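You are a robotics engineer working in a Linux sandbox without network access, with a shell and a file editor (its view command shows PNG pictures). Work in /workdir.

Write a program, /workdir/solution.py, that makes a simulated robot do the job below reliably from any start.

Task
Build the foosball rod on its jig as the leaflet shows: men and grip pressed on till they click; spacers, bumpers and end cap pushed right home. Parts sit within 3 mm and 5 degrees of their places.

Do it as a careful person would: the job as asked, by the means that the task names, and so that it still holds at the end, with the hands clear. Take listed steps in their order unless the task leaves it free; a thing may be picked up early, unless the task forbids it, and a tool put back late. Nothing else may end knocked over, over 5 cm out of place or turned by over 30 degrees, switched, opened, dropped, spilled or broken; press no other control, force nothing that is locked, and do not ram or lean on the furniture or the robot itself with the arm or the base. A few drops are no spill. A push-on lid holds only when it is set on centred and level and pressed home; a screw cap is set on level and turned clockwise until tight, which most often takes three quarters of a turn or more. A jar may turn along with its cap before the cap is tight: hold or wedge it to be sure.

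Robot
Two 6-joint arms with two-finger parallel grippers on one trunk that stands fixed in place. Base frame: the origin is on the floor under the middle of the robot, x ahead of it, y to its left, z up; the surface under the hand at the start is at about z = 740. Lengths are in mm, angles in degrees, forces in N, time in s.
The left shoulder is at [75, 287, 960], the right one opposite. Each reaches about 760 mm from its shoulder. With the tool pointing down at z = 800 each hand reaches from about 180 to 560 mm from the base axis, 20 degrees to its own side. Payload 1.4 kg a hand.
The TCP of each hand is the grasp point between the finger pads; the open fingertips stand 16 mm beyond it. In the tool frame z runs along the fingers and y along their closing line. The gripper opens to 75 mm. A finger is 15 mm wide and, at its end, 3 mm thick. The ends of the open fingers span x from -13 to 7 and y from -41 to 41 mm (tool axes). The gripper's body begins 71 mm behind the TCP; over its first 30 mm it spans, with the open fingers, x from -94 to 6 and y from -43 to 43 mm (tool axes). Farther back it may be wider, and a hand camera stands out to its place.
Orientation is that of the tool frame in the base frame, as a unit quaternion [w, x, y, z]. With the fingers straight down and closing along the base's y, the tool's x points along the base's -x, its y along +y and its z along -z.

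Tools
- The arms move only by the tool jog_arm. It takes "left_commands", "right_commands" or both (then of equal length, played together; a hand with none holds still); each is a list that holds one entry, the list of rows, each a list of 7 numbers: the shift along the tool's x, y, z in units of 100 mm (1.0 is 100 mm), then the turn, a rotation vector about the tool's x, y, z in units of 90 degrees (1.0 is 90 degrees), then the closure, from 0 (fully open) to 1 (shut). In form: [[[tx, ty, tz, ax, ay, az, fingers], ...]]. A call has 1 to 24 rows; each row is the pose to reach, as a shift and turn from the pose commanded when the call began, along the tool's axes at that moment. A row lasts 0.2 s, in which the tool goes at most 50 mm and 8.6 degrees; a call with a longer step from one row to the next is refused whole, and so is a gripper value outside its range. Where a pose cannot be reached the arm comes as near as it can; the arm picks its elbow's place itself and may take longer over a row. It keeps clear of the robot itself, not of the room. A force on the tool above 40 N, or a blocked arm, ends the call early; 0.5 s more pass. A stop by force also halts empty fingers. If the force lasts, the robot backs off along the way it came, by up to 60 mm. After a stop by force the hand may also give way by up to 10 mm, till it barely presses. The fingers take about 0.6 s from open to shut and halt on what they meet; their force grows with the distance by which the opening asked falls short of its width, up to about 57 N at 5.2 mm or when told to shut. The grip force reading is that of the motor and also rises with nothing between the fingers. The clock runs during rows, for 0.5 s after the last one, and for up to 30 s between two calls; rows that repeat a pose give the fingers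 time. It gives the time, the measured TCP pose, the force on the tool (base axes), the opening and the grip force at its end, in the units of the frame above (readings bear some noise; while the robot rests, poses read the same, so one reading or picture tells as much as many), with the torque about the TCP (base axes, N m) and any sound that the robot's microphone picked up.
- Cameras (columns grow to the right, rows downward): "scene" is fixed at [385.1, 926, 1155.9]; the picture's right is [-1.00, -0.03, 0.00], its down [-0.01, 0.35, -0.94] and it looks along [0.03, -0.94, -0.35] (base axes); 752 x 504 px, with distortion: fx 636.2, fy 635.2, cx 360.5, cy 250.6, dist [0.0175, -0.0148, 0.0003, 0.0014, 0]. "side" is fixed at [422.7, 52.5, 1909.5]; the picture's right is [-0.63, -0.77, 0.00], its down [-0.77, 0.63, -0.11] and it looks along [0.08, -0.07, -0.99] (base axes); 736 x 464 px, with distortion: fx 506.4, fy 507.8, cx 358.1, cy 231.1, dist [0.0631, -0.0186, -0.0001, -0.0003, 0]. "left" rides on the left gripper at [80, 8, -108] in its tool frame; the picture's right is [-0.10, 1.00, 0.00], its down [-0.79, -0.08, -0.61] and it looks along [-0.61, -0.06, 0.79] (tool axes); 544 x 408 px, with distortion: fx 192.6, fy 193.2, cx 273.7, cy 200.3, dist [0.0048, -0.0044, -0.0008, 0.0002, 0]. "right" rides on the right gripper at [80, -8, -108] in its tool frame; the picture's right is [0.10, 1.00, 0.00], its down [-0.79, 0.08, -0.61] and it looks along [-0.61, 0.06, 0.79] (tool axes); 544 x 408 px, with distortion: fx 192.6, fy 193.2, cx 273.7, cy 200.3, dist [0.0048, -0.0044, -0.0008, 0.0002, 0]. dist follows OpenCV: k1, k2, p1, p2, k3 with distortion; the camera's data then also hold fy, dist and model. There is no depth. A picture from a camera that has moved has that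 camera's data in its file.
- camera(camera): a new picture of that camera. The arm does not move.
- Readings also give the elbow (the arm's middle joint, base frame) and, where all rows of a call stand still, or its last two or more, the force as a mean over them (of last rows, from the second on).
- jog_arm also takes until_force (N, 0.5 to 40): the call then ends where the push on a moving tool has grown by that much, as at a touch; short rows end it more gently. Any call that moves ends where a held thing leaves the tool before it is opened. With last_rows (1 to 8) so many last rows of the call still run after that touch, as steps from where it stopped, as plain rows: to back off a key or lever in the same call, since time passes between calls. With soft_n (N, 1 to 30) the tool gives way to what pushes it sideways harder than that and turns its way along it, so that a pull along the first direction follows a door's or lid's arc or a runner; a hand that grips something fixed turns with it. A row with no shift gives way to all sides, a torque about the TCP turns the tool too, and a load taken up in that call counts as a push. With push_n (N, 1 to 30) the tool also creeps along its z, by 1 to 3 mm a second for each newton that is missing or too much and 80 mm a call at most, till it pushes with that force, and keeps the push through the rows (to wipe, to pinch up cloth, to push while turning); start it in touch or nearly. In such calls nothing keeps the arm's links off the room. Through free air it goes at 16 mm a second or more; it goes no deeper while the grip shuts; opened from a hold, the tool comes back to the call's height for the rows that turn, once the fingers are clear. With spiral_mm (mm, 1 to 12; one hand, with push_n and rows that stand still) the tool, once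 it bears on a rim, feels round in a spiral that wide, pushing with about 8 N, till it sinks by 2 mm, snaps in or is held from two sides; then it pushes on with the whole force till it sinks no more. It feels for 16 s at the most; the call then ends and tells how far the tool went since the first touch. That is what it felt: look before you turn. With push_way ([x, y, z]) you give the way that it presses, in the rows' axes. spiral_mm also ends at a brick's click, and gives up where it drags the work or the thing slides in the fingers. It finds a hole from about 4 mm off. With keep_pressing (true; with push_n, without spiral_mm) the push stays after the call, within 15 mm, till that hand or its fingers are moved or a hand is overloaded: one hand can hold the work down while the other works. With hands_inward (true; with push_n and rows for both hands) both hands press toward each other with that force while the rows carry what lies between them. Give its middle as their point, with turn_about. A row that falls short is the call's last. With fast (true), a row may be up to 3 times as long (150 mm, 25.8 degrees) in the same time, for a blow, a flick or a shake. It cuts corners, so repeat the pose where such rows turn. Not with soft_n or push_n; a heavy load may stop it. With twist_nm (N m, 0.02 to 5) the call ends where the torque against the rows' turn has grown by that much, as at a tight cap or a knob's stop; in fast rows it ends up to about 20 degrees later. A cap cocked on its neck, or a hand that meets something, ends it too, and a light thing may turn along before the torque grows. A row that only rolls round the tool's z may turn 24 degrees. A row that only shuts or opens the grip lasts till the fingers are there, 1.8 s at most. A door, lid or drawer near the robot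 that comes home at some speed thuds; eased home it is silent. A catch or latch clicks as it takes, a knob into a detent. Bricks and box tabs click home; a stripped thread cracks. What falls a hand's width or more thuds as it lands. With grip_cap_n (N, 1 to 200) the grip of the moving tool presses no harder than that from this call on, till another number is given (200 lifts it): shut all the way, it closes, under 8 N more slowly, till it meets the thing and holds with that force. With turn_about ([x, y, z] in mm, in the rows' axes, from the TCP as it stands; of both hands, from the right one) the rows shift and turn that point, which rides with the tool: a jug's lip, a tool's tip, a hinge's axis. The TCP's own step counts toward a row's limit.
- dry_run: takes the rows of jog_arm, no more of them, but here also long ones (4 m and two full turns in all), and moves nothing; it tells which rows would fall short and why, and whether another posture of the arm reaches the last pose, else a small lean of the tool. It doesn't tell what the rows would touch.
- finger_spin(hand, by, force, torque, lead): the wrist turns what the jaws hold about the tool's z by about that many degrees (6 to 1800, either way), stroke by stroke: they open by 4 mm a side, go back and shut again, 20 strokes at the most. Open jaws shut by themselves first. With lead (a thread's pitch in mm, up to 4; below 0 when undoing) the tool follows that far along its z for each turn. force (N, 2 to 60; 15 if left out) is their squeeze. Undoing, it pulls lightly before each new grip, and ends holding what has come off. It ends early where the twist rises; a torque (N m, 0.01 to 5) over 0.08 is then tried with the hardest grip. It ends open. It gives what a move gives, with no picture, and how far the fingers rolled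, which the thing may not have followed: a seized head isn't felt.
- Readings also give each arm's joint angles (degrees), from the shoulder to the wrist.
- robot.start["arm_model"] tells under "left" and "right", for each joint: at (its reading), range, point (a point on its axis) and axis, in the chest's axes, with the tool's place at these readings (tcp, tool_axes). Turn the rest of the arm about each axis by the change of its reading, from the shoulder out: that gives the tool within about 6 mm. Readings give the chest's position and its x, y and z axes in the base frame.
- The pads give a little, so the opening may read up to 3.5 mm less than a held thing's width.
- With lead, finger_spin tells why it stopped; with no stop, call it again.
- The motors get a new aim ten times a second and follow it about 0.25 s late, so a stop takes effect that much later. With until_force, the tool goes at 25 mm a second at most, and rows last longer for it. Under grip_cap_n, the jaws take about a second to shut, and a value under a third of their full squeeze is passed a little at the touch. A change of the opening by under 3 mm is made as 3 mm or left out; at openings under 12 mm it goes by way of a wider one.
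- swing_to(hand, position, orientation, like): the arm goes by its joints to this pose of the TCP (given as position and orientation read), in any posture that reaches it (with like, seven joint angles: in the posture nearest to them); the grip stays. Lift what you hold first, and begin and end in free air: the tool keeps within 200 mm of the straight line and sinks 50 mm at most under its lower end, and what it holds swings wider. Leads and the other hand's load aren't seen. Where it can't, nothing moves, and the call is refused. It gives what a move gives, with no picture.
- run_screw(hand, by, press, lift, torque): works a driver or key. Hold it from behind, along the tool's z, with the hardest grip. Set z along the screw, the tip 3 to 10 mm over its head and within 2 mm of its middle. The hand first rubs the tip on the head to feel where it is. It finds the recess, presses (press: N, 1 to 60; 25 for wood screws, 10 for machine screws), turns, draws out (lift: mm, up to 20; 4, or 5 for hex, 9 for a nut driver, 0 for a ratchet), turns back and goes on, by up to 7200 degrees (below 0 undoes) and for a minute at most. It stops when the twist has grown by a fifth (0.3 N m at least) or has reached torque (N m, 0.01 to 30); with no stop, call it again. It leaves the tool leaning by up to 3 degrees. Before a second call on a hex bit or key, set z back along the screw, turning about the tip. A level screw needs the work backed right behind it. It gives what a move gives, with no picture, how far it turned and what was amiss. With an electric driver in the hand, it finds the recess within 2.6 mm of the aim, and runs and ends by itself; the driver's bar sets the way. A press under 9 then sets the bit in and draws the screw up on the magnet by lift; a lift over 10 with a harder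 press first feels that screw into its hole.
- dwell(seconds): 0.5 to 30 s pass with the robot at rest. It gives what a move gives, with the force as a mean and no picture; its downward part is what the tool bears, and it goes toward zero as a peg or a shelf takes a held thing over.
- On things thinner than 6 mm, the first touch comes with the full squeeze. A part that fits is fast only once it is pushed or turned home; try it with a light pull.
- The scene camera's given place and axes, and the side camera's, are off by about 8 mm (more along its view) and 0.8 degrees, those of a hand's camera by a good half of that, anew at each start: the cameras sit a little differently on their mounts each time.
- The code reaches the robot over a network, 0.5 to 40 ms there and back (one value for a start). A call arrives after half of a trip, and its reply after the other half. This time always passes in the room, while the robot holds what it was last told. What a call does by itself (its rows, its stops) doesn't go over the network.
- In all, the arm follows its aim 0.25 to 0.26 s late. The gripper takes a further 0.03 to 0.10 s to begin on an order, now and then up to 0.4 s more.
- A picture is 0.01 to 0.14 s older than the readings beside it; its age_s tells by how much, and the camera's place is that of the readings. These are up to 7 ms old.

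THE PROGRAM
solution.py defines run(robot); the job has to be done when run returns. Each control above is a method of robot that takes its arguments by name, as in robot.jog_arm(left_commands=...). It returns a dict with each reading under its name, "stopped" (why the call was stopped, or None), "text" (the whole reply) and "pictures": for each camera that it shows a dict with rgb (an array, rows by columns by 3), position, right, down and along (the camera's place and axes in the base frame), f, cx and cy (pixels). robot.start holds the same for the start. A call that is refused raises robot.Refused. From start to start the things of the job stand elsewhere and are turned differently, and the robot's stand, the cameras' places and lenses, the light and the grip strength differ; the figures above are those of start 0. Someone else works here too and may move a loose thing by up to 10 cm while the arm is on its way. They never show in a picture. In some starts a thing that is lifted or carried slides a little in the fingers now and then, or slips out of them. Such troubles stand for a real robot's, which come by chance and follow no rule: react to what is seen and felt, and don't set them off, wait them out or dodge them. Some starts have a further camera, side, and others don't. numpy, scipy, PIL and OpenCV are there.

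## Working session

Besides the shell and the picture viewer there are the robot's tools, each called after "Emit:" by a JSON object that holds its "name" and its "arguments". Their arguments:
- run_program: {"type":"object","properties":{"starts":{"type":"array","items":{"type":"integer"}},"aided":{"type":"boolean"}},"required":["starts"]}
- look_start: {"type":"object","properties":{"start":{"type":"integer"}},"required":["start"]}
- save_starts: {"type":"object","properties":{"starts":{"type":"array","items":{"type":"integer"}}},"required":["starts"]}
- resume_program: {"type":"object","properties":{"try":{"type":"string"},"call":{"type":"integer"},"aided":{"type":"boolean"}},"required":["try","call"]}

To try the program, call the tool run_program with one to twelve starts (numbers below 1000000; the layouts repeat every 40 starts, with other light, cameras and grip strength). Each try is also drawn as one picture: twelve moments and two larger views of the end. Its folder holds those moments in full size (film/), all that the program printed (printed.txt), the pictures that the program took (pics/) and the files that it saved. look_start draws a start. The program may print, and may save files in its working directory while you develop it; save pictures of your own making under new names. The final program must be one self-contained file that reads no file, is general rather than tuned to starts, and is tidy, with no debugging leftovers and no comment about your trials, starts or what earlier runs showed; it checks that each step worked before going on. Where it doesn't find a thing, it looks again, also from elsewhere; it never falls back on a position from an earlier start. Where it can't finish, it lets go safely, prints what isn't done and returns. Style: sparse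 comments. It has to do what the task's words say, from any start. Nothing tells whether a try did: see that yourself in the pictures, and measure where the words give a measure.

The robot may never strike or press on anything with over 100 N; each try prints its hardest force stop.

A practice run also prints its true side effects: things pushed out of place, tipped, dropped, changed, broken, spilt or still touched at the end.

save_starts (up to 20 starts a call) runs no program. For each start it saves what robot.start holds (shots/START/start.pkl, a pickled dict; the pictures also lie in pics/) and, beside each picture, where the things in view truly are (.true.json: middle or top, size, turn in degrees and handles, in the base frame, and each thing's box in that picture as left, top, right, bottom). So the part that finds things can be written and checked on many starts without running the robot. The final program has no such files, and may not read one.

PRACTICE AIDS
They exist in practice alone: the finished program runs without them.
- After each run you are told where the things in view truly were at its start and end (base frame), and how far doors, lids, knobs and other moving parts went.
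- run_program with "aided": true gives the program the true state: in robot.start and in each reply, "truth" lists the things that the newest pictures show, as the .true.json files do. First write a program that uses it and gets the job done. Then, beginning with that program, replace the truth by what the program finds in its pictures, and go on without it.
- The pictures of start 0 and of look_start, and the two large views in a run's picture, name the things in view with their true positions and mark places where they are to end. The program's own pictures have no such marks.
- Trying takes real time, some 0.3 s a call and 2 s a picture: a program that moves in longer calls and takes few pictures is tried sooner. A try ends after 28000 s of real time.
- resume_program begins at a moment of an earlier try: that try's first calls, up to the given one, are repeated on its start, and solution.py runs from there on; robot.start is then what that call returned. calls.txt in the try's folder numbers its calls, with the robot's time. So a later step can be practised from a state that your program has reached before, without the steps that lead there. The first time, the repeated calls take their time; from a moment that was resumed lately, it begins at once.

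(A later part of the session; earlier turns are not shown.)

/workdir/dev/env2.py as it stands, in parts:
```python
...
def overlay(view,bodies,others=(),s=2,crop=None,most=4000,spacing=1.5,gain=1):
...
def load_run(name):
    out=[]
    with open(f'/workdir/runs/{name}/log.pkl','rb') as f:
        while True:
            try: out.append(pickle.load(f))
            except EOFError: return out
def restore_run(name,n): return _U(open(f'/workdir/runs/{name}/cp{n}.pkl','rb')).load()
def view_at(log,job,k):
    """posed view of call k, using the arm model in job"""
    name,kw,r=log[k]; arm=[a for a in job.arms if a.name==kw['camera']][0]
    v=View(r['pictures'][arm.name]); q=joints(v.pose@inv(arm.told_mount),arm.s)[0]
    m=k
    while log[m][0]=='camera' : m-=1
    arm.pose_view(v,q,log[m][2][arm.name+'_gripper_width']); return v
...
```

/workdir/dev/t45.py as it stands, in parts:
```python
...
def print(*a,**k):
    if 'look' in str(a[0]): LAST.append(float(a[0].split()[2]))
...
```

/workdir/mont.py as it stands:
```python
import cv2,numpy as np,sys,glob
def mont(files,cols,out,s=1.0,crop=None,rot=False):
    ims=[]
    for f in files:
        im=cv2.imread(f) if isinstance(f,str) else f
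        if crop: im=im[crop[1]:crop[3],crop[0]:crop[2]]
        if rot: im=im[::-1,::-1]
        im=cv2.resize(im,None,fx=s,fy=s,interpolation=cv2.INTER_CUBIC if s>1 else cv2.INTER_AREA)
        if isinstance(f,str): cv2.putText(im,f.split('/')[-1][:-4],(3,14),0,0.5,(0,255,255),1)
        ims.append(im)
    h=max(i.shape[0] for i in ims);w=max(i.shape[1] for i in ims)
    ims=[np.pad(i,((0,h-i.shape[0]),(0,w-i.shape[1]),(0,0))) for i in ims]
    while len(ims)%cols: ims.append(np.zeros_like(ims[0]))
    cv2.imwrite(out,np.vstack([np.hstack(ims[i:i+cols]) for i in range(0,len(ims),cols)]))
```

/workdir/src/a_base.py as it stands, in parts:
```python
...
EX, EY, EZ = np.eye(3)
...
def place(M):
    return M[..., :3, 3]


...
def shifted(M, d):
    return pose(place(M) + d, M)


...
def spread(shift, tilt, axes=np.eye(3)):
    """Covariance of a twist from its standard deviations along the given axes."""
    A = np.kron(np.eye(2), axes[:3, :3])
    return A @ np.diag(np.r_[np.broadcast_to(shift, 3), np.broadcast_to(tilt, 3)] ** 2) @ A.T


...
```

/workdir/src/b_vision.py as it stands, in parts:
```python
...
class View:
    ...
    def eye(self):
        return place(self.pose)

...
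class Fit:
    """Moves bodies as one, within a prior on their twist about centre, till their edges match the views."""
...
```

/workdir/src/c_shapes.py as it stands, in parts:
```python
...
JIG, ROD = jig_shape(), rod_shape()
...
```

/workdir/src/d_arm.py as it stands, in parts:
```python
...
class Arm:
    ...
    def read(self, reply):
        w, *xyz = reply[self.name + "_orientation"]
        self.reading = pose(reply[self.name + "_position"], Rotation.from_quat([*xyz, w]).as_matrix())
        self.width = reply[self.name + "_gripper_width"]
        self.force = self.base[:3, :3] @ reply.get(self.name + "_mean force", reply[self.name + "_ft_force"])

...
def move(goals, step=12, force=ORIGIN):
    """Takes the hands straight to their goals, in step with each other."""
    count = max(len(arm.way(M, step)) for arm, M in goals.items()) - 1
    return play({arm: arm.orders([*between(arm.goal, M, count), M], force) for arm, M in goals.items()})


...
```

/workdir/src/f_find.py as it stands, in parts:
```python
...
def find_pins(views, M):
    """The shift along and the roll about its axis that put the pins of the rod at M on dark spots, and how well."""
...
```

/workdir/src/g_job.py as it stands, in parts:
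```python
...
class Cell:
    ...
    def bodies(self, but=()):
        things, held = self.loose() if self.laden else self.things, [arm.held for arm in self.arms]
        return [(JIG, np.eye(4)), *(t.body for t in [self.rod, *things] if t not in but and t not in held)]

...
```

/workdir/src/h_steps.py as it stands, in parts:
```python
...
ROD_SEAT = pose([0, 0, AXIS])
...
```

View /workdir/v/a.png

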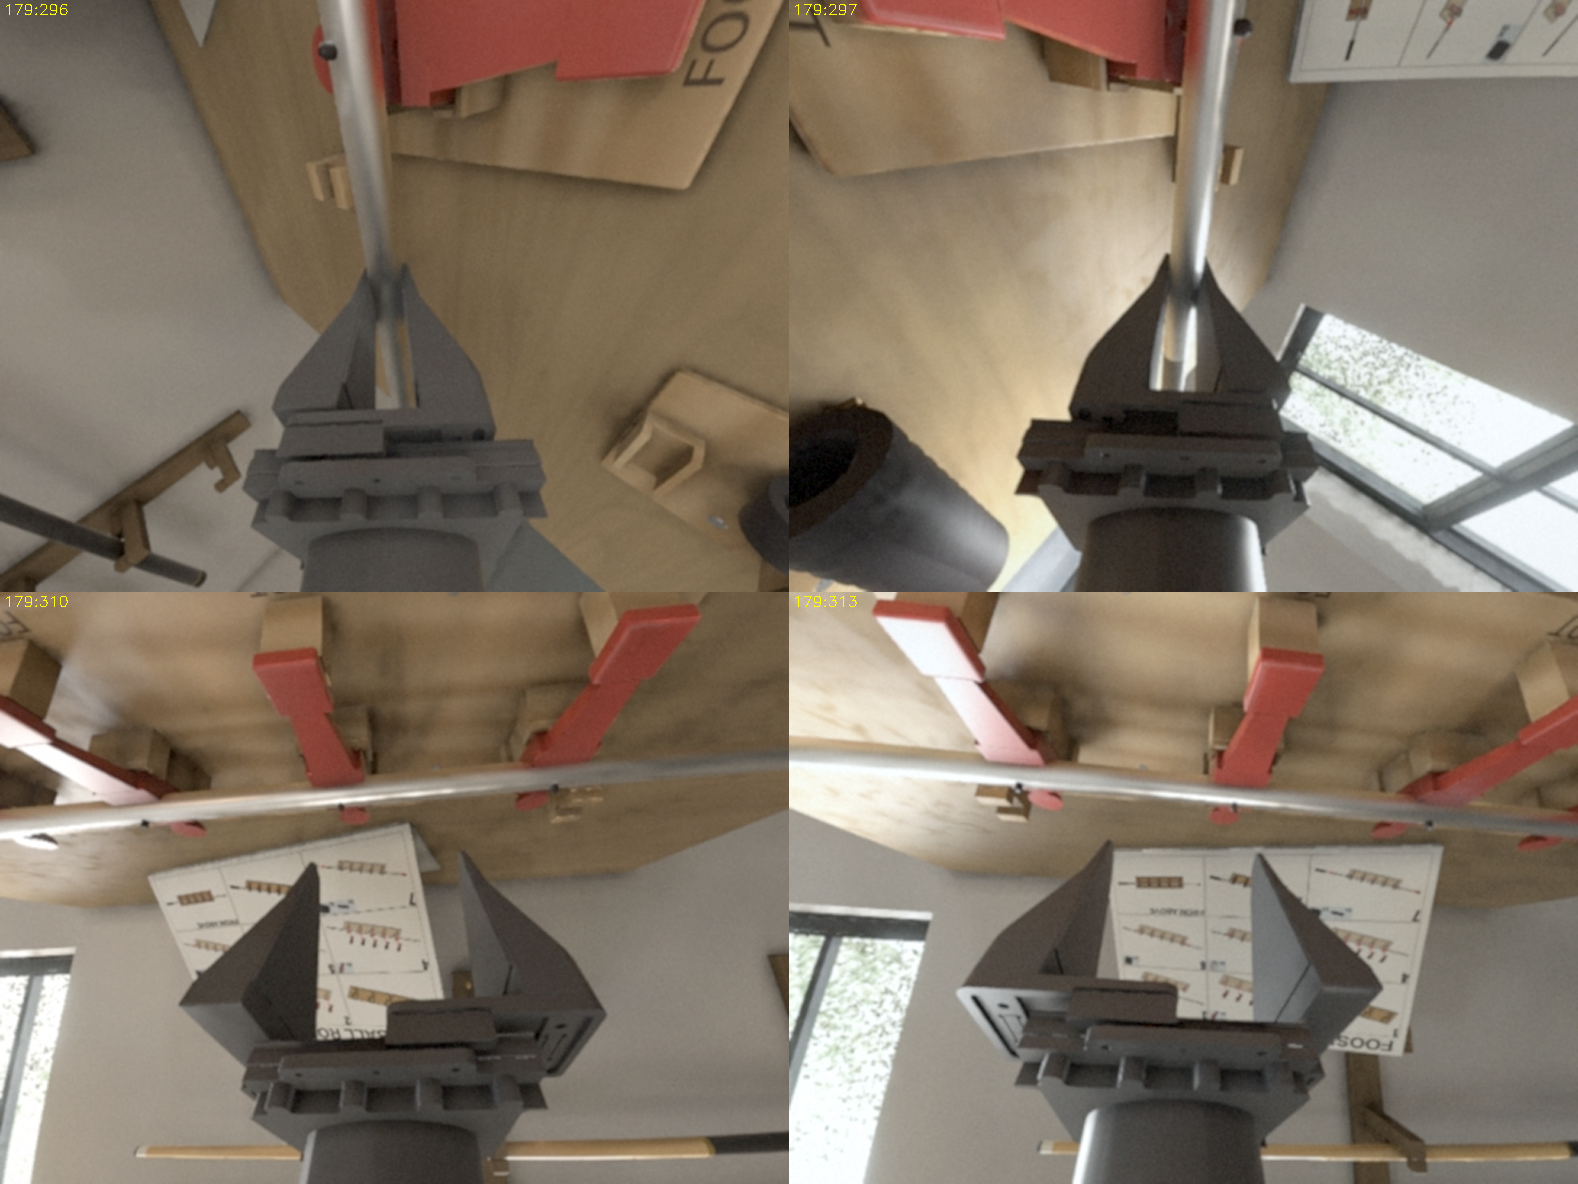

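```bash
cd /workdir; cat dev/env2.py; cat src/b_vision.py
```

```text
import glob as _g
for _f in sorted(_g.glob('/workdir/src/[a-y]_*.py')):
    exec(compile(open(_f).read(),_f,'exec'))
import pickle,json,glob,time,sys,os
sys.path.insert(0,'/workdir')
from mont import mont
np.set_printoptions(precision=2,suppress=True,linewidth=170)
def overlay(view,bodies,others=(),s=2,crop=None,most=4000,spacing=1.5,gain=1):
    im=cv2.resize(np.ascontiguousarray(np.clip(view.rgb[...,::-1]*float(gain),0,255).astype(np.uint8)),None,fx=s,fy=s,interpolation=cv2.INTER_CUBIC)
    if bodies:
        e=Edges(view,bodies,others,spacing=spacing,most=most)
        for (u,v),sd in zip(e.uv,e.sides):
            x,y=int(round((u+.5)*s-.5)),int(round((v+.5)*s-.5))
            im[y:y+1+(s>2.5),x:x+1+(s>2.5)]=(255,255,0) if sd.max()<=1 else (0,255,0)
    if crop: im=im[int(crop[1]*s):int(crop[3]*s),int(crop[0]*s):int(crop[2]*s)]
    return im
def truth(start):
    out={}
    for f in glob.glob(f'/workdir/shots/{start%40}/pics/*.true.json'):
        for t in json.load(open(f))['things']: out[(t['name'],tuple(t['centre']))]=t
    return list(out.values())
def jig_truth(start):
    rod=[t for t in truth(start) if 'spare' in t['name']][0]['centre']
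    return np.array([rod[0]-84,rod[1],740])
def shot(n): return pickle.load(open(f'/workdir/shots/{n}/start.pkl','rb'))
def load_log(run):
    out=[]
    with open(glob.glob(f'/workdir/runs/{run}*/log.pkl')[0],'rb') as f:
        while True:
            try: out.append(pickle.load(f))
            except EOFError: return out
class Replay:
    """Feeds recorded replies; motion calls skip to the last motion before the next picture."""
    class Refused(Exception): pass
    def __init__(self,log,at=0): self.log,self.n,self.start=log,at,log[0][2]
    def camera(self,camera):
        self.n+=1
        while self.log[self.n][0]!='camera': self.n+=1
        return self.log[self.n][2]
    def jog_arm(self,**k):
        if self.log[self.n+1][0]!='camera': self.n+=1
        m=self.n
        while self.log[m][0]=='camera': m-=1
        return self.log[m][2]
def checkpoint(*a): pass
def tube_errors(things,n):
    out=[]
    for t in things:
        if t.kind in ('spacer','bumper','cap'):
            u=min((u for u in truth(n) if t.kind in u['name']),key=lambda u:norm(u['centre']-jig_truth(n)-place(t.pose)))
            out.append(f"{t.kind[0]}{(place(t.pose)+jig_truth(n)-u['centre']).round()} {np.degrees(np.arccos(abs(t.pose[2,2]))):.0f}/{min(u['tilt'],180-u['tilt'])}")
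    return ' '.join(out)
import pickle as _pk
class _U(_pk.Unpickler):
    def persistent_load(self, k): return None if k == 'robot' else globals()[k[1:]] if k[0] == 'C' else SHAPES[k]
    def find_class(self,m,n): return globals()[n] if n in ('Job','Arm','Thing','View','Relief') else super().find_class(m,n)
def restore(run,n): return _U(open(glob.glob(f'/workdir/runs/{run}*/cp{n}.pkl')[0],'rb')).load()
def load_run(name):
    out=[]
    with open(f'/workdir/runs/{name}/log.pkl','rb') as f:
        while True:
            try: out.append(pickle.load(f))
            except EOFError: return out
def restore_run(name,n): return _U(open(f'/workdir/runs/{name}/cp{n}.pkl','rb')).load()
def view_at(log,job,k):
    """posed view of call k, using the arm model in job"""
    name,kw,r=log[k]; arm=[a for a in job.arms if a.name==kw['camera']][0]
    v=View(r['pictures'][arm.name]); q=joints(v.pose@inv(arm.told_mount),arm.s)[0]
    m=k
    while log[m][0]=='camera' : m-=1
    arm.pose_view(v,q,log[m][2][arm.name+'_gripper_width']); return v
def views018(n):
    name=f'018_start{n}'; log=load_run(name)
    job=restore_run(name,13); far=[view_at(log,job,k) for k in (3,5,7,9,11,13)]
    near=[view_at(log,restore_run(name,k),k) for k in (15,17,19,21,23,25)]
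    return job,far,near
S018=(2,4,8,19,21,27,29,36)


# ---------------------------------------------------------------- shapes and their edges

TABLE, WOOD, RED, WHITE, BLACK, STEEL, FINGER = range(7)
CONTRASTS = (BLACK, FINGER), (WHITE,), (RED,), (STEEL,)
SWELL = np.array([0.4, 0.4, 0.3, 1.0])  # pixels by which blur and sheen may shift such edges


def box(x0, x1, y0, y1, z0, z1):
    return grid((x0, x1), (y0, y1), (z0, z1))


def circle(r, z, n=24):
    a = np.arange(n) * 360 / n
    return np.c_[r * cos(a), r * sin(a), np.full(n, float(z))]


def cylinder(r, z0, z1, n=24):
    return np.r_[circle(r, z0, n), circle(r, z1, n)]


class Shape:
    """Convex parts as (corners, material) and flat marks as (corners, normal, material)."""

    def __init__(self, parts, marks=(), step=1.5):
        corners, edges, self.planes = [], [], []
        count = 0
        for points, _ in parts:
            hull = ConvexHull(points)
            n = hull.equations[:, :3]
            self.planes.append(hull.equations[np.unique(np.round(hull.equations, 3) + 0.0, axis=0, return_index=True)[1]])
            for i, (simplex, others) in enumerate(zip(hull.simplices, hull.neighbors)):
                for k, j in enumerate(others):
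                    if j > i and n[i] @ n[j] < 0.9995:
                        edges.append((*(np.delete(simplex, k) + count), *n[i], *n[j], -1))
            corners.append(points)
            count += len(points)
        for points, normal, material in marks:
            edges += [(count + i, count + (i + 1) % len(points), *normal, *normal, material) for i in range(len(points))]
            corners.append(points)
            count += len(points)
        self.parts, self.material = zip(*parts)
        self.corners = np.vstack(corners)
        self.middles = np.array([(p.min(0) + p.max(0)) / 2 for p in self.parts])
        self.radii = np.array([norm(p - c, axis=1).max() for p, c in zip(self.parts, self.middles)])
        self.hull = self.corners[ConvexHull(self.corners).vertices]
        edges = np.array(edges)
        a, b = self.corners[edges[:, :2].T.astype(int)]
        pieces = np.ceil(norm(b - a, axis=1) / step).astype(int)
        which = np.repeat(np.arange(len(edges)), pieces)
        share = np.concatenate([(np.arange(k) + 0.5) / k for k in pieces])[:, None]
        self.points, self.tangents = a[which] + share * (b - a)[which], unit(b - a)[which]
        self.lengths = (norm(b - a, axis=1) / pieces)[which]
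        self.n1, self.n2, self.mark = edges[which, 2:5], edges[which, 5:8], edges[which, 8].astype(int)
        self.smooth = ((self.n1 * self.n2).sum(1) > 0.86) & (self.mark < 0)
        self.lot = np.arange(len(which)) * 0.618034 % 1


def cast(bodies, eye, rays):
    """Distance, material and normal of the first hit of each unit ray on (shape, pose) bodies."""
    best, material, normal = np.full(len(rays), np.inf), np.zeros(len(rays), int), np.tile(EZ, (len(rays), 1))
    for shape, M in bodies:
        start, local = (eye - place(M)) @ M[:3, :3], rays @ M[:3, :3]
        to = shape.middles - start
        near = (to ** 2).sum(1) - np.maximum(local @ to.T, 0) ** 2 < shape.radii ** 2
        for k in np.flatnonzero(near.any(0)):
            i, planes = np.flatnonzero(near[:, k]), shape.planes[k]
            slope = local[i] @ planes[:, :3].T + 1e-12
            t = -(planes[:, :3] @ start + planes[:, 3]) / slope
            entries = np.where(slope < 0, t, -np.inf)
            entry = entries.max(1)
            hit = (entry > 0) & (entry < np.where(slope > 0, t, np.inf).min(1)) & (entry < best[i])
            i = i[hit]
            best[i], material[i], normal[i] = entry[hit], shape.material[k], planes[entries[hit].argmax(1), :3] @ M[:3, :3].T
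    return best, material, normal


class View:
    """A picture with its lens, the camera's pose, the bodies in its way and the channels in which edges are sought."""

    def __init__(self, picture):
        self.rgb = picture["rgb"]
        self.f = np.array([picture["f"], picture.get("fy", picture["f"])])
        self.c = np.array([picture["cx"], picture["cy"]])
        self.dist = np.asarray(picture.get("dist", np.zeros(5)), float)
        u, _, v = np.linalg.svd(np.array([picture["right"], picture["down"], picture["along"]]).T)
        self.pose = pose(picture["position"], u @ v)
        self.size = np.array(self.rgb.shape[1::-1])
        self.hand = []
        r, g, b = np.moveaxis(cv2.GaussianBlur(self.rgb.astype(np.float32), (0, 0), 0.6), 2, 0)
        self.light = (r + g + b) / 3
        level = np.percentile(self.light, 70)
        self.bright = np.log(self.light + 0.6 * level)
        self.red = (r - 1.6 * g + 0.6 * b) / (r + 0.15 * level)
        self.warm = (r - b) / (self.light + 0.4 * level)
        self.blue = np.log(b + 0.6 * level)
        gx, gy = (cv2.Sobel(self.bright, cv2.CV_32F, *d) / 8 for d in ((1, 0), (0, 1)))
        self.grain = [cv2.GaussianBlur(c / (gx * gx + gy * gy + 0.02 ** 2), (0, 0), 1.5) for c in (gx * gx - gy * gy, 2 * gx * gy)]

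    @property
    def eye(self):
        return place(self.pose)

    def free(self):
        """1 at the pixels that the hand doesn't hide."""
        return 1 - cv2.dilate(self.outline(self.hand), np.ones((5, 5))).astype(np.float32)

    def project(self, points):
        p = (points - self.eye) @ self.pose[:3, :3]
        z = np.maximum(p[..., 2], 1e-3)
        x, y = np.clip(p[..., 0] / z, -2.5, 2.5), np.clip(p[..., 1] / z, -2.5, 2.5)
        k1, k2, p1, p2, k3 = self.dist
        s = np.minimum(x * x + y * y, 1.1 * ((self.size / self.f / 2) ** 2).sum())
        radial = 1 + s * (k1 + s * (k2 + s * k3))
        return np.stack([x * radial + 2 * p1 * x * y + p2 * (s + 2 * x * x),
                         y * radial + 2 * p2 * x * y + p1 * (s + 2 * y * y)], -1) * self.f + self.c

    def rays(self, pixels):
        K = np.array([[self.f[0], 0, self.c[0]], [0, self.f[1], self.c[1]], [0, 0, 1]])
        xy = cv2.undistortPoints(np.asarray(pixels, float).reshape(-1, 1, 2), K, self.dist)[:, 0]
        return unit(np.c_[xy, np.ones(len(xy))]) @ self.pose[:3, :3].T

    def inside(self, pixels, margin=2):
        return ((pixels > margin) & (pixels < self.size - 1 - margin)).all(-1)

    def sample(self, channel, pixels):
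        count = pixels.size // 2
        rows = np.resize(pixels.astype(np.float32), (count // 1024 + 1, 1024, 2))
        values = cv2.remap(channel, rows, None, cv2.INTER_LINEAR, borderMode=cv2.BORDER_REPLICATE)
        return values.ravel()[:count].reshape(pixels.shape[:-1])

    def lined_up(self, pixels, across):
        """From -1 to 1, how well the picture's lines at those pixels have the given normals."""
        u, v = np.moveaxis(across, -1, 0)
        a, b = (self.sample(channel, pixels) for channel in self.grain)
        return (a * (u * u - v * v) + b * 2 * u * v) * self.inside(pixels)

    def outline(self, bodies):
        """The pixels that the bodies cover."""
        mask = np.zeros(self.rgb.shape[:2], np.uint8)
        for shape, M in bodies:
            for part in shape.parts:
                points = carry(M, part)
                if ((points - self.eye) @ self.pose[:3, 2]).min() > 1:
                    cv2.fillConvexPoly(mask, cv2.convexHull(np.round(self.project(points) * 8).astype(np.int32)), 1, shift=3)
        return mask


class Edges:
    """The visible edge points of some bodies, with the material on either side of each."""

    def __init__(self, view, bodies, others=(), spacing=2.5, most=900):
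        eye, found = view.eye, []
        for shape, M in bodies:
            to_eye = carry(inv(M), eye) - shape.points
            a, b = (shape.n1 * to_eye).sum(1) > 0, (shape.n2 * to_eye).sum(1) > 0
            i = np.flatnonzero(np.where(shape.smooth, a != b, a | b))
            p = carry(M, shape.points[i])
            uv = view.project(p)
            along = view.project(p + 0.2 * shape.tangents[i] @ M[:3, :3].T) - uv
            size = norm(along, axis=1) * 5 * shape.lengths[i]
            keep = view.inside(uv) & ((p - eye) @ view.pose[:3, 2] > 15)
            found.append(np.c_[p, uv, unit(along), shape.lot[i] / (size + 1e-9), shape.mark[i]][keep])
        found = np.vstack(found)
        found = found[found[:, 7] < 1 / spacing]
        found = found[np.argsort(found[:, 7])[:most * 4]]
        everything = [*bodies, *others, *view.hand]
        depth = norm(found[:, :3] - eye, axis=1)
        found = found[cast(everything, eye, unit(found[:, :3] - eye))[0] > depth - 0.35][:int(most * 1.5)]
        uv, across, mark = found[:, 3:5], found[:, [6, 5]] * [1, -1], found[:, 8].astype(int)
        sides, keep = np.zeros((len(found), 2), int), np.zeros(len(found), bool)
        if len(found):
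            (t0, m0, n0), (t1, m1, n1) = (cast(everything, eye, view.rays(uv + s * across)) for s in (-0.8, 0.8))
            jump = np.abs(np.minimum(t0, 1e4) - np.minimum(t1, 1e4)) > 0.06 * norm(found[:, :3] - eye, axis=1)
            # Marks run anticlockwise round their normal, which tells the side they lie on.
            sides = np.c_[m0, np.where(mark >= 0, mark, m1)]
            keep = (m0 != m1) | ((n0 * n1).sum(1) < 0.85) | jump | (mark >= 0)
            keep &= ~np.isin(sides, (BLACK, FINGER)).all(1)
        keep &= np.cumsum(keep) <= most
        self.view, self.points, self.uv, self.across, self.sides = view, found[keep, :3], uv[keep], across[keep], sides[keep]

    def slopes(self, centre):
        """Pixels that each point moves across its edge per unit of twist about centre."""
        view = self.view
        p = carry(inv(view.pose), self.points)
        n = self.across * view.f
        g = np.c_[n, -(n * p[:, :2]).sum(1) / p[:, 2]] / p[:, 2:] @ view.pose[:3, :3].T
        return np.c_[g, np.radians(np.cross(self.points - centre, g))]

    def swells(self):
        """Pixels that each point moves when the thing of each contrast looks a pixel fatter than it is."""
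        side = np.stack([np.isin(self.sides, materials).astype(int) @ [1, -1] for materials in CONTRASTS], 1)
        return side * (np.cumsum(side != 0, 1) == 1)

    def strengths(self, offsets):
        """How much like its edge the picture is at each of the half-pixel offsets across it."""
        view = self.view
        t = np.r_[offsets[0] - 0.5, offsets, offsets[-1] + 0.5]
        pixels = self.uv[:, None] + t[:, None] * self.across[:, None]
        along = self.across[:, None, ::-1] * [1, -1]

        def rise(channel, rows):
            v = sum(view.sample(channel, pixels[rows] + k * along[rows]) for k in (-1, 0, 1)) / 3
            return v[:, 2:] - v[:, :-2]

        out = np.zeros((len(pixels), len(offsets)), np.float32)
        sides = self.swells()
        for side, channel, scale in zip(sides.T, (view.bright, view.blue, view.red, view.warm), (0.07, -0.1, -0.05, 0.06)):
            rows = side != 0
            if rows.any():
                out[rows] = np.maximum(rise(channel, rows) * side[rows, None] / scale, 0)
        rows = ~sides.any(1)
        if rows.any():
            out[rows] = np.abs(rise(view.bright, rows)) / 0.035
        return out * view.inside(pixels[:, 1:-1], 0)


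def peaks(edges, reach=4):
    """Offsets and weights of the edge-like peaks across each point, of no weight where there is none."""
    t = np.arange(-reach - 0.5, reach + 1, 0.5)
    s = np.vstack([e.strengths(t) for e in edges])
    a, b, c = s[:, :-2], s[:, 1:-1], s[:, 2:]
    top = (b > a) & (b >= c) & (b > 0.2)
    return t[1:-1] + 0.25 * (a - c) / np.minimum(a - 2 * b + c, -1e-6) * top, top * b ** 2 / (1 + b ** 1.5)


def search(edges, J, cov, rng):
    """The twist within the prior that lays most edge points on edges, by narrowing random trials."""
    some = rng.permutation(len(J))[:400]
    root = np.linalg.cholesky(cov + 1e-8 * np.eye(6))
    J = (J[some] @ root).astype(np.float32)
    wide = np.percentile(norm(J, axis=1), 80)
    if wide < 0.7:
        return np.zeros(6)
    reach = min(np.ceil(3 * wide) + 2, 70)
    t = np.arange(-reach, reach + 0.5, 0.5)
    s = np.vstack([e.strengths(t) for e in edges])[some] ** 2
    s = s / (1 + s)
    s = s - ndimage.uniform_filter1d(s, 31, axis=1, mode="nearest") * 0.7
    rows = np.arange(len(s)) * len(t)
    trials, scale = rng.standard_normal((4000, 6)) * 1.2, 1.0
    for _ in range(9):
        scale *= 0.6
        blur = max(1.0, wide * scale * 0.6)
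        smooth = ndimage.gaussian_filter1d(s, blur, axis=1, mode="constant").ravel() * blur ** 0.5
        at = np.clip((trials.astype(np.float32) @ J.T - t[0]) * 2 + 0.5, 0, len(t) - 1).astype(np.int32)
        best = trials[np.argsort(0.4 * (trials ** 2).sum(1) - smooth[at + rows].sum(1))[:40]]
        if wide * scale < 0.3:
            break
        a, b, c = best[rng.integers(40, size=(3, 1200))]
        trials = np.r_[best, a + (b - c) * 0.5 + rng.standard_normal((1200, 6)) * scale * 0.3]
    return root @ best[0]


class Fit:
    """Moves bodies as one, within a prior on their twist about centre, till their edges match the views."""

    def __init__(self, views, bodies, centre, cov, others=(), riders=(), most=900, seek=True):
        rng = np.random.default_rng(0)
        prior = np.linalg.inv(cov + 1e-8 * np.eye(6))
        x, swell, info, left = np.zeros(6), np.zeros(4), prior, cov
        for stage in range(0 if seek else 2, 4):
            M = twist(x, centre)
            edges = [Edges(view, [(s, M @ P) for s, P in bodies], [*others, *((s, M @ P) for s, P in riders)], most=most)
                     for view in views]
            J = np.vstack([e.slopes(centre + x[:3]) for e in edges])
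            self.count, self.score = len(J), 0.0
            if self.count < 12:
                break
            if stage < 2:
                x = x + search(edges, J, left, rng)
                left = np.linalg.inv(prior + J.T @ J / len(J) / 2.5 ** 2)
                continue
            offsets, weights = peaks(edges)
            J, d = np.c_[J, np.vstack([e.swells() for e in edges])], np.r_[np.zeros(6), swell]
            for sigma in (1.5, 1.2, 0.9, 0.7) if stage == 2 else (0.8, 0.6, 0.6):
                w = weights * np.exp(-0.5 * ((offsets - (J @ d)[:, None]) / sigma) ** 2)
                aim, w = (w * offsets).sum(1) / (w.sum(1) + 1e-9), w.sum(1) / (w.sum(1) + 0.35)
                # Neighbouring points err together, so many of them count for few.
                k = w / (0.8 ** 2 + 0.002 * len(w))
                info = block_diag(prior, np.diag(SWELL ** -2)) + J.T @ (J * k[:, None])
                d = np.linalg.solve(info, J.T @ (k * aim) - np.r_[prior @ x, np.zeros(4)])
            x, swell, self.score = x + d[:6], d[6:], w.mean()
        self.move, self.cov = twist(x, centre), np.linalg.inv(info)[:6, :6]
        self.x, self.swell = x, swell  #D
        self.surprise = float(np.sqrt(x @ prior @ x))


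def best_fit(views, bodies, centre, cov, others=(), most=500):
    """The better of a fit close to where the bodies are thought to be and one after a search."""
    return max((Fit(views, bodies, centre, cov * share, others, most=most) for share in (0.25, 1)), key=lambda fit: fit.score)
```

```bash
cd /workdir; cat src/d_arm.py; grep -n "def find_pins" -A32 src/f_find.py; ls runs/036_start179/*.pkl; cat dev/z_dev.py
```

```text
# ---------------------------------------------------------------- one arm

# Base shift and tilt, joint offsets, joint sag, tool error, and the error that is left at this posture.
ARM_ERRORS = np.r_[25, 10, 15, 0.7, 0.7, 1.5, 1, 1, 1, 3, 3, 3, 0, 0.2, 0.3, 0.6, 0.3, 0.3,
                   1.2, 1.2, 1.2, 0.5, 0.5, 0.5, 0.9, 0.9, 0.9, 0.15, 0.15, 0.15]
STIFFNESS = np.array([80, 80, 80, 10, 10, 10])  # N m a radian
LAG = np.array([0.1, 0.38, 0.06, 0.06, 0.2, 0.1])  # degrees that friction holds each joint back


def between(A, B, count):
    """Poses on the straight way from A to B, without A."""
    return nudged(A, np.outer(np.arange(1, count + 1) / count, gap(B, A)))


class Arm:
    """Moves a hand in the jig's frame, through a model of its readings' errors that pictures keep up to date."""

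    def __init__(self, robot, name):
        self.robot, self.name, self.s = robot, name, SIDE[name]
        self.base, self.errors, self.cov = np.eye(4), np.zeros(30), np.diag(ARM_ERRORS ** 2)
        self.read(robot.start)
        self.aim, self.seen_at = self.reading, self.q
        self.opening, self.span, self.load = self.width, 0.0, 0.0
        self.held = self.source = self.taken = self.in_hand = None
        self.stay()
        self.told_mount = inv(self.reading) @ View(robot.start["pictures"][name]).pose
        self.mount, self.mount_cov = self.told_mount, spread(4, 0.45)

    def read(self, reply):
        w, *xyz = reply[self.name + "_orientation"]
        self.reading = pose(reply[self.name + "_position"], Rotation.from_quat([*xyz, w]).as_matrix())
        self.width = reply[self.name + "_gripper_width"]
        self.force = self.base[:3, :3] @ reply.get(self.name + "_mean force", reply[self.name + "_ft_force"])

    @property
    def q(self):
        return joints(self.reading, self.s)[0]

    @property
    def tool(self):
        return self.model(self.q, self.errors)

    @property
    def outward(self):
        """The level direction from the shoulder to the hand."""
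        return unit((place(self.goal) - carry(self.base, [60, 300 * self.s, 960])) * [1, 1, 0])

    def sag(self, q):
        """The lever of the hand's weight about each joint."""
        frames = links(q, self.s)
        levers = carry(frames[-1], [-40, 0, -90])[..., None, :] - np.stack([place(F) for F in frames[:6]], -2)
        return (np.cross(EZ, levers) * joint_axes(frames, self.s)).sum(-1) / 150

    def ends(self, x):
        return self.base @ twist(x[..., :6], np.array([60, 300 * self.s, 960])), twist(x[..., 18:24], ORIGIN)

    def model(self, q, x):
        base, tip = self.ends(x)
        return nudged(base @ links(q + x[..., 6:12] + x[..., 12:18] * self.sag(q), self.s)[-1] @ tip, x[..., 24:])

    def solve(self, M):
        """The joint readings at which the tool is truly at M, and the reach to spare."""
        base, tip = self.ends(self.errors)
        q, spare = joints(inv(base) @ nudged(M, -self.errors[24:]) @ inv(tip), self.s)
        q = q - self.errors[6:12]
        return q - self.errors[12:18] * self.sag(q), spare

    def strain(self, M):
        """A cost that grows near the arm's limits and the robot's trunk, and is infinite beyond them."""
        q, spare = self.solve(M)
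        room = np.minimum(np.minimum(q - LIMITS[:, 0], LIMITS[:, 1] - q).min(-1), off_trunk(q, self.s) / 3)
        return np.where((room > 0) & (spare > 6), 8 / (spare + 1e-3) + 1 / (room + 1), np.inf)

    # -------- sight

    def view(self):
        view = View(self.robot.camera(camera=self.name)["pictures"][self.name])
        self.reading = view.pose @ inv(self.told_mount)
        return view

    def find_fingers(self, view, width):
        view.pose, bodies = self.mount, hand_bodies(np.eye(4), width)
        fit = Fit([view], bodies[:2], ORIGIN, self.mount_cov, bodies[2:])
        if fit.score > 0.35:
            self.mount, self.mount_cov = inv(fit.move) @ self.mount, fit.cov + spread(0.3, 0.05)

    def pose_view(self, view, q, width):
        tool = self.model(q, self.errors)
        view.pose, view.hand = tool @ self.mount, hand_bodies(tool, width)
        return tool

    def locate(self, view, q, width, landmarks, others):
        """Corrects the model by how the landmarks lie in a picture taken at the joint readings q. Returns how well they fit."""
        keep = np.r_[np.ones(24), np.full(6, 0.9 * np.exp(-norm(q - self.seen_at) / 25))]
        self.errors, self.seen_at = self.errors * keep, q
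        self.cov = self.cov * np.outer(keep, keep) + np.diag(ARM_ERRORS ** 2 * (1 - keep ** 2))
        tool = self.pose_view(view, q, width)
        H = gap(tool, self.model(q, self.errors + np.eye(30) * 0.01)).T / 0.01
        S = H @ self.cov @ H.T
        fit = Fit([view], landmarks, place(tool), S * 1.5, riders=others)
        if fit.score > 0.3:
            gain = self.cov @ H.T @ np.linalg.inv(S)
            for _ in range(3):
                self.errors = self.errors + gain @ gap(self.model(q, self.errors), inv(fit.move) @ tool)
            self.cov = self.cov - gain @ (S - fit.cov / 1.5) @ gain.T
            self.pose_view(view, q, width)
        print(f"    look {self.name} {fit.score:.2f} {fit.count} {fit.x.round(1)} sd {np.sqrt(np.diag(fit.cov))[:3].round(2)}")  #D
        return fit.score

    def lock_on(self, shots, landmarks):
        """Sets up the model from the first pictures, trying several shifts along the jig, since its edges repeat that way."""
        outcomes = []
        for y in (0, -20, 20, -40, 40, -60, 60):
            self.errors, self.cov = np.eye(30)[1] * y, np.diag(ARM_ERRORS ** 2)
            outcomes.append((sum(self.locate(*shot, landmarks, []) for shot in shots + shots[:1]), self.errors, self.cov))
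        _, self.errors, self.cov = max(outcomes, key=lambda outcome: outcome[0])
        for shot in shots:
            self.locate(*shot, landmarks, [])
        self.stay()

    # -------- motion

    def give(self, q, force):
        """How far beyond q the soft joints have to be sent for the tool to press with that force."""
        frames = links(q, self.s)
        point = place(self.in_hand) if self.held and self.held.kind != "rod" else ORIGIN
        levers = carry(frames[-1], point)[..., None, :] - np.stack([place(F) for F in frames[:6]], -2)
        force = np.asarray(force, float) @ self.base[:3, :3]
        return np.degrees((np.cross(levers, force[..., None, :]) * joint_axes(frames, self.s)).sum(-1) / 1000 / STIFFNESS)

    def strength(self, M, way):
        """The force that way with which the tool can press at M before the arm counts as blocked."""
        return 16.3 / np.abs(self.give(self.solve(M)[0], way)).max(-1)

    def orders(self, poses, force=ORIGIN):
        """The joint angles to ask for on the way through the poses."""
        q = np.clip(self.solve(np.array(poses))[0], *(LIMITS + [-1, 1]).T)
        leads = []
        for step in np.diff(np.r_[[self.asked], q], axis=0):
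            self.heading = np.clip(self.heading + step / 0.15, -1, 1)
            leads.append(self.heading * LAG)
        self.goal, self.asked = poses[-1], q[-1]
        return q + leads + self.give(q, force + EZ * self.load) + self.trim

    def inch(self, shifts, point=ORIGIN):
        """Changes of the joint angles that shift a point of the tool a little without the shoulder, which sticks most."""
        tip, q = pose(point), self.q
        J = gap(self.model(q + np.eye(6) * 0.01, self.errors) @ tip, self.tool @ tip).T * [[100], [100], [100], [120], [120], [120]]
        return shifts @ np.linalg.solve(J.T @ J + np.diag([0.1, 900, 0.1, 0.1, 0.1, 0.1]), J[:3].T).T

    def way(self, M, step=12):
        """Poses on the straight way from where the hand was last sent to M."""
        d = gap(M, self.goal)
        return [*between(self.goal, M, int(max(norm(d[:3]) / step, norm(d[3:]) / 6)) + 1), M]

    def follow(self, poses, force=ORIGIN, wobble=0, **options):
        return play({self: self.orders(poses, force) + wobble}, **options)

    def slide(self, M, step=12, force=ORIGIN):
        return self.follow(self.way(M, step), force)

    def grip(self, opening, force=200):
        return grip([self], opening, force)

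    def shut(self, force):
        """Shuts the jaws, waits till they rest and notes the span of what they hold."""
        for _ in range(5):
            self.span = self.width
            self.grip(0, force)
            if abs(self.width - self.span) < 0.5:
                break

    def stay(self):
        """Takes the place where the hand is as the one where it should be."""
        self.goal, self.asked, self.heading, self.trim = self.tool, self.q, np.zeros(6), np.zeros(6)


def play(tracks, **options):
    """Plays joint angles, as many for each arm, as rows. Returns the last reply."""
    arms = list(tracks)
    rows, last = [], np.array([arm.aim for arm in arms])
    for aims in np.stack([links(np.array(tracks[arm]), arm.s)[-1] for arm in arms], 1):
        step = gap(aims, last)
        count = int(max(norm(step[:, :3], axis=1).max() / 47, norm(step[:, 3:], axis=1).max() / 8.3)) + 1
        rows += [nudged(last, step * (k + 1) / count) for k in range(count)]
        last = aims
    for i in range(0, len(rows), 24):
        commands = {}
        for k, arm in enumerate(arms):
            steps = inv(arm.aim) @ np.array(rows[i:i + 24])[:, k]
            closure = np.full(len(steps), np.clip(1 - arm.opening / 75, 0, 1))
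            commands[arm.name + "_commands"] = [np.c_[place(steps) / 100, rotvec(steps) / 90, closure].tolist()]
        reply = arms[0].robot.jog_arm(**commands, **options)
        for arm, aim in zip(arms, rows[i:i + 24][-1]):
            arm.read(reply)
            arm.aim = aim
            if reply["stopped"] or "robot's body" in reply["text"] and norm(place(arm.reading) - place(aim)) > 20:
                arm.aim = arm.reading
                arm.stay()
        if reply["stopped"]:
            print("  STOP", reply["stopped"][:150])  #D
            break
    return reply


def grip(arms, opening, force=200):
    for arm in arms:
        arm.opening = opening
    return play({arm: [joints(arm.aim, arm.s)[0]] for arm in arms}, grip_cap_n=force)


def move(goals, step=12, force=ORIGIN):
    """Takes the hands straight to their goals, in step with each other."""
    count = max(len(arm.way(M, step)) for arm, M in goals.items()) - 1
    return play({arm: arm.orders([*between(arm.goal, M, count), M], force) for arm, M in goals.items()})


def settle(goals, within, tries=4, point=ORIGIN):
    """Edges the hands on till that point of each is within so many mm, along each axis, of where its goal has it."""
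    if max(norm(gap(M, arm.goal) * [1, 1, 1, 3, 3, 3]) for arm, M in goals.items()) > 5:
        move(goals, 6)
    for arm, M in goals.items():
        q = arm.solve(M)[0]
        arm.goal, arm.asked, arm.trim = M, q, arm.trim + arm.asked - q
    for k in range(tries + 1):
        misses = np.array([carry(M, point) - carry(arm.tool, point) for arm, M in goals.items()])
        if k == tries or norm(misses / within, axis=1).max() < 1:
            break
        for arm, miss in zip(goals, misses):
            arm.trim = np.clip(arm.trim + arm.inch(np.clip(miss, -5, 5) * (0.8 if k == 0 else 0.6), point), -5, 5)
        play({arm: arm.orders([M]) for arm, M in goals.items()})
    print("    settle", k, misses.round(1).tolist())  #D
    if np.abs(misses).max() > 14:
        raise Trouble("the hand doesn't get where it should")
314:def find_pins(views, M):
315-    """The shift along and the roll about its axis that put the pins of the rod at M on dark spots, and how well."""
316-    slides = np.arange(-40, 40.1, 0.5)
317-    slide, roll = grid(slides, np.arange(-90, 90, 3)).T
318-    poses, pins = M @ pose(np.outer(slide, EY)) @ ry(roll), grid([0], NESTS, (-8.7, 8.7))
319-    points, total, weight = carry(poses, pins), 0, 0.5
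320-    for view in views:
321-        sight, uv = view.eye - points, view.project(points)
322-        facing = (unit(sight) * poses[:, None, :3, 2]).sum(-1) * pins[:, 2] > -2
323-        w = facing * view.inside(uv, 10) * view.sample(view.free, uv) * np.minimum(170 / norm(sight, axis=-1), 1) ** 3
324-        beside = np.minimum(*(view.sample(view.bright, view.project(points + d * M[:3, 1])) for d in (-6, 6)))
325-        total, weight = total + (w * np.tanh((beside - view.sample(view.bright, uv)) / 0.4)).sum(1), weight + w.sum(1)
326-    score = ndimage.gaussian_filter((total / weight).reshape(len(slides), -1), 1.5, mode=("nearest", "wrap")).ravel()
327-    return slide[score.argmax()], roll[score.argmax()], score.max()
328-
329-
330-def find_tubes(kinds, views, others, lenient):
331-    """Rings, cap and grip of the wanted kinds, wherever their colour isn't accounted for by the other bodies."""
332-    def worth(blob):
333-        return max(area for area, _ in blob.values())
334-
335-    def likeliest(blob):
336-        return max(blob.values(), key=lambda option: option[0])[1]
337-
338-    found = []
339-    for group, size in ((["grip"], 16), (["spacer"], 5.5), (["bumper", "cap"], 5.5)):
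340-        wanted, blobs, faint, bodies = [kind for kind in kinds if kind in group], [], [], [*others, *(t.body for t in found)]
341-        points = grid(np.arange(-240, 140, 4), np.arange(-580, 581, 4), (12, 26, 44))
342-        points = points[supports(bodies).clearance(points[:, None], 16) < 24] if wanted else points
343-        for _ in range(len(wanted) + 2):
344-            known = bodies + [likeliest(blob).body for blob in blobs]
345-            centre = most_coloured(points, views, TUBES[group[0]][2], size, known) if len(blobs) < len(wanted) else None
346-            if centre is None:
runs/036_start179/cp111.pkl
runs/036_start179/cp141.pkl
runs/036_start179/cp154.pkl
runs/036_start179/cp202.pkl
runs/036_start179/cp222.pkl
runs/036_start179/cp235.pkl
runs/036_start179/cp24.pkl
runs/036_start179/cp272.pkl
runs/036_start179/cp313.pkl
runs/036_start179/cp451.pkl
runs/036_start179/cp473.pkl
runs/036_start179/cp49.pkl
runs/036_start179/cp491.pkl
runs/036_start179/cp509.pkl
runs/036_start179/cp527.pkl
runs/036_start179/cp545.pkl
runs/036_start179/cp563.pkl
runs/036_start179/cp589.pkl
runs/036_start179/cp71.pkl
runs/036_start179/cp95.pkl
runs/036_start179/log.pkl


# ---- dev only: recorder and checkpoints
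import pickle as _pk, time as _time, os as _os, traceback as _tb
np.set_printoptions(precision=2, suppress=True, linewidth=200)
_print = print
_LOG = None
def print(*a, **k):
    global _LOG
    if _LOG is None: _LOG = open('log.txt', 'w')
    _print(*a, **k, file=_LOG, flush=True)
    if a and str(a[0]).startswith(('Trouble', 'Stopped', 'Not done', '== end', 'Traceback')): _print(*[str(x)[-300:] for x in a])
class Recorder:
    def __init__(self, robot):
        self._r, self.start, self.n, self.t = robot, robot.start, 0, 0
        self.Refused = robot.Refused
        self.f = open('log.pkl', 'wb'); _pk.dump(('start', {}, dict(robot.start)), self.f)
    def __getattr__(self, name):
        if name.startswith('_'): raise AttributeError(name)
        def call(**kw):
            self.n += 1
            r = getattr(self._r, name)(**kw)
            _pk.dump((name, kw, dict(r)), self.f); self.f.flush()
            self.t = r.get('time', self.t)
            for line in r['text'].split('\n'):
                if 'heard' in line: print('    HEARD', self.n, line[:120])
            if name == 'camera': print(f'    [pic {self.n}]', end='')
            return r
        return call
REC = None
class _P(_pk.Pickler):
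    def persistent_id(self, o):
        if isinstance(o, Recorder): return 'robot'
        if isinstance(o, Shape): return ([k for k in SHAPES if SHAPES[k] is o] + ['rod'])[0]
        if isinstance(o, type) and o.__name__ in ('Job', 'Arm', 'Thing', 'View'): return 'C' + o.__name__
class _U(_pk.Unpickler):
    def persistent_load(self, k):
        return REC if k == 'robot' else globals()[k[1:]] if k[0] == 'C' else SHAPES[k]
def checkpoint(job, _=None):
    if REC is None: return
    print(f'== checkpoint {REC.n} t={REC.t} cpu={_time.process_time():.0f}')
    with open(f'cp{REC.n}.pkl', 'wb') as f: _P(f).dump(job)
def restore(path):
    job = _U(open(path, 'rb')).load()
    for a in job.arms:
        if not hasattr(a, 'span'): a.span = 0
    if not hasattr(job, 'checked'): job.checked = False
    return job
_run = run
def run(robot):
    global REC
    REC = Recorder(robot)
    try:
        (globals().get('experiment') or _run)(REC)
    except Exception:
        print(_tb.format_exc()[-1500:])
    print(f'== end {REC.n} t={REC.t} cpu={_time.process_time():.0f}')
def true_of(arm, word, near=None):
    if 'truth' not in REC.start and not AIDED: return ''
    r = REC.camera(camera=arm.name)
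    things = r.get('truth') or []
    if isinstance(things, dict): things = things.get('things', [])
    J = JIG_AT if JIG_AT is not None else place(inv(arm.base))
    return [(np.array(t['centre']) - J, t['tilt']) for t in things if word in t['name'] and (near is None or norm(np.array(t['centre']) - J - near) < 90)]
AIDED, JIG_AT = False, None
```

```bash
cd /workdir; cat > dev/r7.py <<'E'
exec(open('/workdir/dev/env2.py').read())
name='036_start179'; log=load_run(name); job=restore_run(name,313)
views=[view_at(log,job,k) for k in (310,313)]
print([v.eye.round() for v in views])
others=job.bodies([job.rod]); M=shifted(ROD_SEAT,EZ*0.5)
for cov in (spread((0.6,.01,0.6),(0.12,.01,0.12))*9, spread((10,.1,3),(0.6,.06,2)), spread((25,.25,3),(0.6,.06,5))):
    f=Fit(views,[(ROD,M)],place(M),cov,others); print(f.score,f.count,f.x.round(1),f.swell.round(1), find_pins(views,f.move@M))
f=Fit(views,[(ROD,M)],place(M),spread((0.6,.01,0.6),(0.12,.01,0.12)),others,seek=False); print(f.score,f.count,f.x.round(1),f.swell.round(1),find_pins(views,f.move@M))
ims=[overlay(v,[(ROD,ROD_SEAT)],others,s=3,crop=(0,60,544,200),spacing=4) for v in views]+[overlay(v,[(ROD,shifted(ROD_SEAT,[9.4,0,-3.5]))],others,s=3,crop=(0,60,544,200),spacing=4) for v in views[1:]]
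mont(ims,1,'/workdir/v/a.png')
E
python3 dev/r7.py; grep -h -B1 -A0 "pins" runs/03[456]_start*/log.txt | grep " rod 0" | awk '$3>600 {print $2,$3,$0}' | cut -c1-170 | sort -n | head -30
```

```text
[array([-144.,  157.,  141.]), array([-144., -156.,  140.])]
0.25376673157823987 797 [-1.1 -0.  -0.3  0.  -0.  -0. ] [-0.   0.  -0.1  0.1] (np.float64(-1.0), np.float64(0.0), np.float64(0.6391544969222577))
0.372185166963648 796 [ 9.4  0.  -4.   0.3 -0.   0.5] [-0.   0.   0.3 -2.2] (np.float64(29.5), np.float64(-45.0), np.float64(0.031331672482187795))
0.40607310238140687 624 [16.9 -0.  -8.8  0.2  0.   0.4] [ 0.   0.   0.1 -1.8] (np.float64(-8.5), np.float64(12.0), np.float64(0.09895244503084558))
0.25228520678571675 799 [-0.4 -0.  -0.5  0.  -0.  -0. ] [ 0.   0.  -0.1  0. ] (np.float64(-1.0), np.float64(-3.0), np.float64(0.6368469320077959))
0.27 794     rod 0.27 794 [-1.5 -0.  -0.6  0.1 -0.  -0. ] pins -1.0 3.0 0.70 at [-1.5 -1.  -0.2  0.1 -0.  -0. ]
0.29 796     rod 0.29 796 [-1.1 -0.  -0.5 -0.1 -0.  -0. ] pins -1.0 3.0 0.65 at [-1.1 -1.   0.  -0.1 -0.  -0. ]
0.32 789     rod 0.32 789 [-0.  -0.  -0.8 -0.1 -0.  -0.3] pins -1.0 -3.0 0.69 at [-0.  -1.  -0.3 -0.1 -0.  -0.3]
0.32 792     rod 0.32 792 [-1.6 -0.  -0.1  0.1 -0.   0.2] pins -1.0 0.0 0.66 at [-1.6 -1.   0.4  0.1 -0.   0.2]
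0.34 792     rod 0.34 792 [-0.3 -0.  -0.5  0.  -0.   0.1] pins -1.0 -3.0 0.75 at [-0.3 -1.  -0.   0.  -0.   0.1]
0.34 796     rod 0.34 796 [-1.  -0.  -0.4 -0.1 -0.  -0.2] pins -1.0 0.0 0.75 at [-1.  -1.   0.1 -0.1 -0.  -0.2]
0.34 807     rod 0.34 807 [-0.3  0.  -0.7 -0.  -0.  -0.1] pins 0.0 -3.0 0.74 at [-0.3  0.  -0.2 -0.  -0.  -0.1]
0.35 790     rod 0.35 790 [-1.1 -0.  -0.4  0.  -0.   0.1] pins -1.0 -3.0 0.73 at [-1.1 -1.   0.1  0.  -0.   0.1]
0.35 802     rod 0.35 802 [-1.2 -0.  -0.2 -0.1  0.  -0.2] pins -1.0 0.0 0.73 at [-1.2 -1.   0.3 -0.1  0.  -0.2]
0.35 805     rod 0.35 805 [ 0.2 -0.   0.8 -0.  -0.  -0.1] pins 0.0 -15.0 0.73 at [ 0.2 -0.   1.3 -0.  -0.  -0.1]
0.36 794     rod 0.36 794 [-0.6 -0.  -0.6 -0.1  0.  -0.2] pins -1.0 -3.0 0.76 at [-0.6 -1.  -0.1 -0.1  0.  -0.2]
0.36 800     rod 0.36 800 [-0.6 -0.  -0.3  0.1 -0.  -0. ] pins -0.5 -3.0 0.78 at [-0.6 -0.5  0.2  0.1 -0.  -0. ]
0.36 805     rod 0.36 805 [ 0.1 -0.  -0.8  0.2 -0.   0.2] pins -1.0 -6.0 0.75 at [ 0.1 -1.  -0.3  0.2 -0.   0.2]
0.37 796     rod 0.37 796 [ 9.4  0.  -4.   0.3 -0.   0.5] pins 29.5 -45.0 0.03 at [ 9.4  0.  -3.5  0.3 -0.   0.5]
0.37 835     rod 0.37 835 [-0.  -0.  -0.7 -0.1 -0.  -0.1] pins -0.5 -3.0 0.76 at [-0.  -0.5 -0.1 -0.1 -0.  -0.1]
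0.38 811     rod 0.38 811 [ 0.8  0.  -0.3  0.2 -0.   0.2] pins 0.5 -12.0 0.79 at [ 0.8  0.5  0.2  0.2 -0.   0.2]
0.39 1452     rod 0.39 1452 [-0.5 -0.1 -0.6  0.1  0.3  0.2] pins 12.5 72.0 0.07 at [-0.5 -0.1 -0.1  0.1  0.3  0.2]
0.39 1460     rod 0.39 1460 [-0.5  0.  -1.   0.1  0.8  0.2] pins -18.0 -36.0 0.10 at [-0.5  0.  -0.5  0.1  0.8  0.2]
0.39 797     rod 0.39 797 [-0.6 -0.  -0.3 -0.  -0.  -0.1] pins -0.5 -3.0 0.78 at [-0.6 -0.5  0.2 -0.  -0.  -0.1]
0.40 795     rod 0.40 795 [-1.  -0.  -0.2 -0.  -0.  -0.1] pins -1.0 0.0 0.80 at [-1.  -1.   0.3 -0.  -0.  -0.1]
0.40 796     rod 0.40 796 [-0.7 -0.  -0.4  0.  -0.   0.1] pins -1.0 -6.0 0.80 at [-0.7 -1.   0.1  0.  -0.   0.1]
0.40 809     rod 0.40 809 [-0.1  0.  -1.   0.1 -0.  -0. ] pins 0.5 -6.0 0.79 at [-0.1  0.5 -0.5  0.1 -0.  -0. ]
0.42 1414     rod 0.42 1414 [-0.6  0.1 -0.7 -0.   0.4  0.1] pins 11.5 -39.0 0.11 at [-0.6  0.1 -0.2 -0.   0.4  0.1]
0.42 1441     rod 0.42 1441 [-0.6  0.3 -0.9 -0.1  0.3 -0. ] pins 13.0 -30.0 0.10 at [-0.6  0.3 -0.4 -0.1  0.3 -0. ]
0.42 797     rod 0.42 797 [ 0.6 -0.  -1.3  0.  -0.   0.1] pins -1.0 -6.0 0.78 at [ 0.6 -1.  -0.8  0.  -0.   0.1]
0.42 805     rod 0.42 805 [ 2.2 -0.  -0.1  0.   0.   0. ] pins -1.0 -18.0 0.66 at [ 2.2 -1.   0.4  0.   0.   0. ]
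0.42 823     rod 0.42 823 [ 0.8 -0.   0.8 -0.  -0.  -0. ] pins 0.5 -15.0 0.75 at [ 0.8  0.5  1.3 -0.  -0.  -0. ]
0.43 1455     rod 0.43 1455 [-0.6  0.3 -0.6 -0.   0.3  0.1] pins 14.0 6.0 0.21 at [-0.6  0.3 -0.1 -0.   0.3  0.1]
0.43 805     rod 0.43 805 [ 1.1  0.   0.   0.2 -0.   0.3] pins -1.0 -12.0 0.76 at [ 1.2 -1.   0.5  0.2 -0.   0.3]
0.43 828     rod 0.43 828 [ 0.7  0.   0.9 -0.  -0.   0.1] pins 0.0 -15.0 0.66 at [ 0.7  0.   1.4 -0.  -0.   0.1]
```

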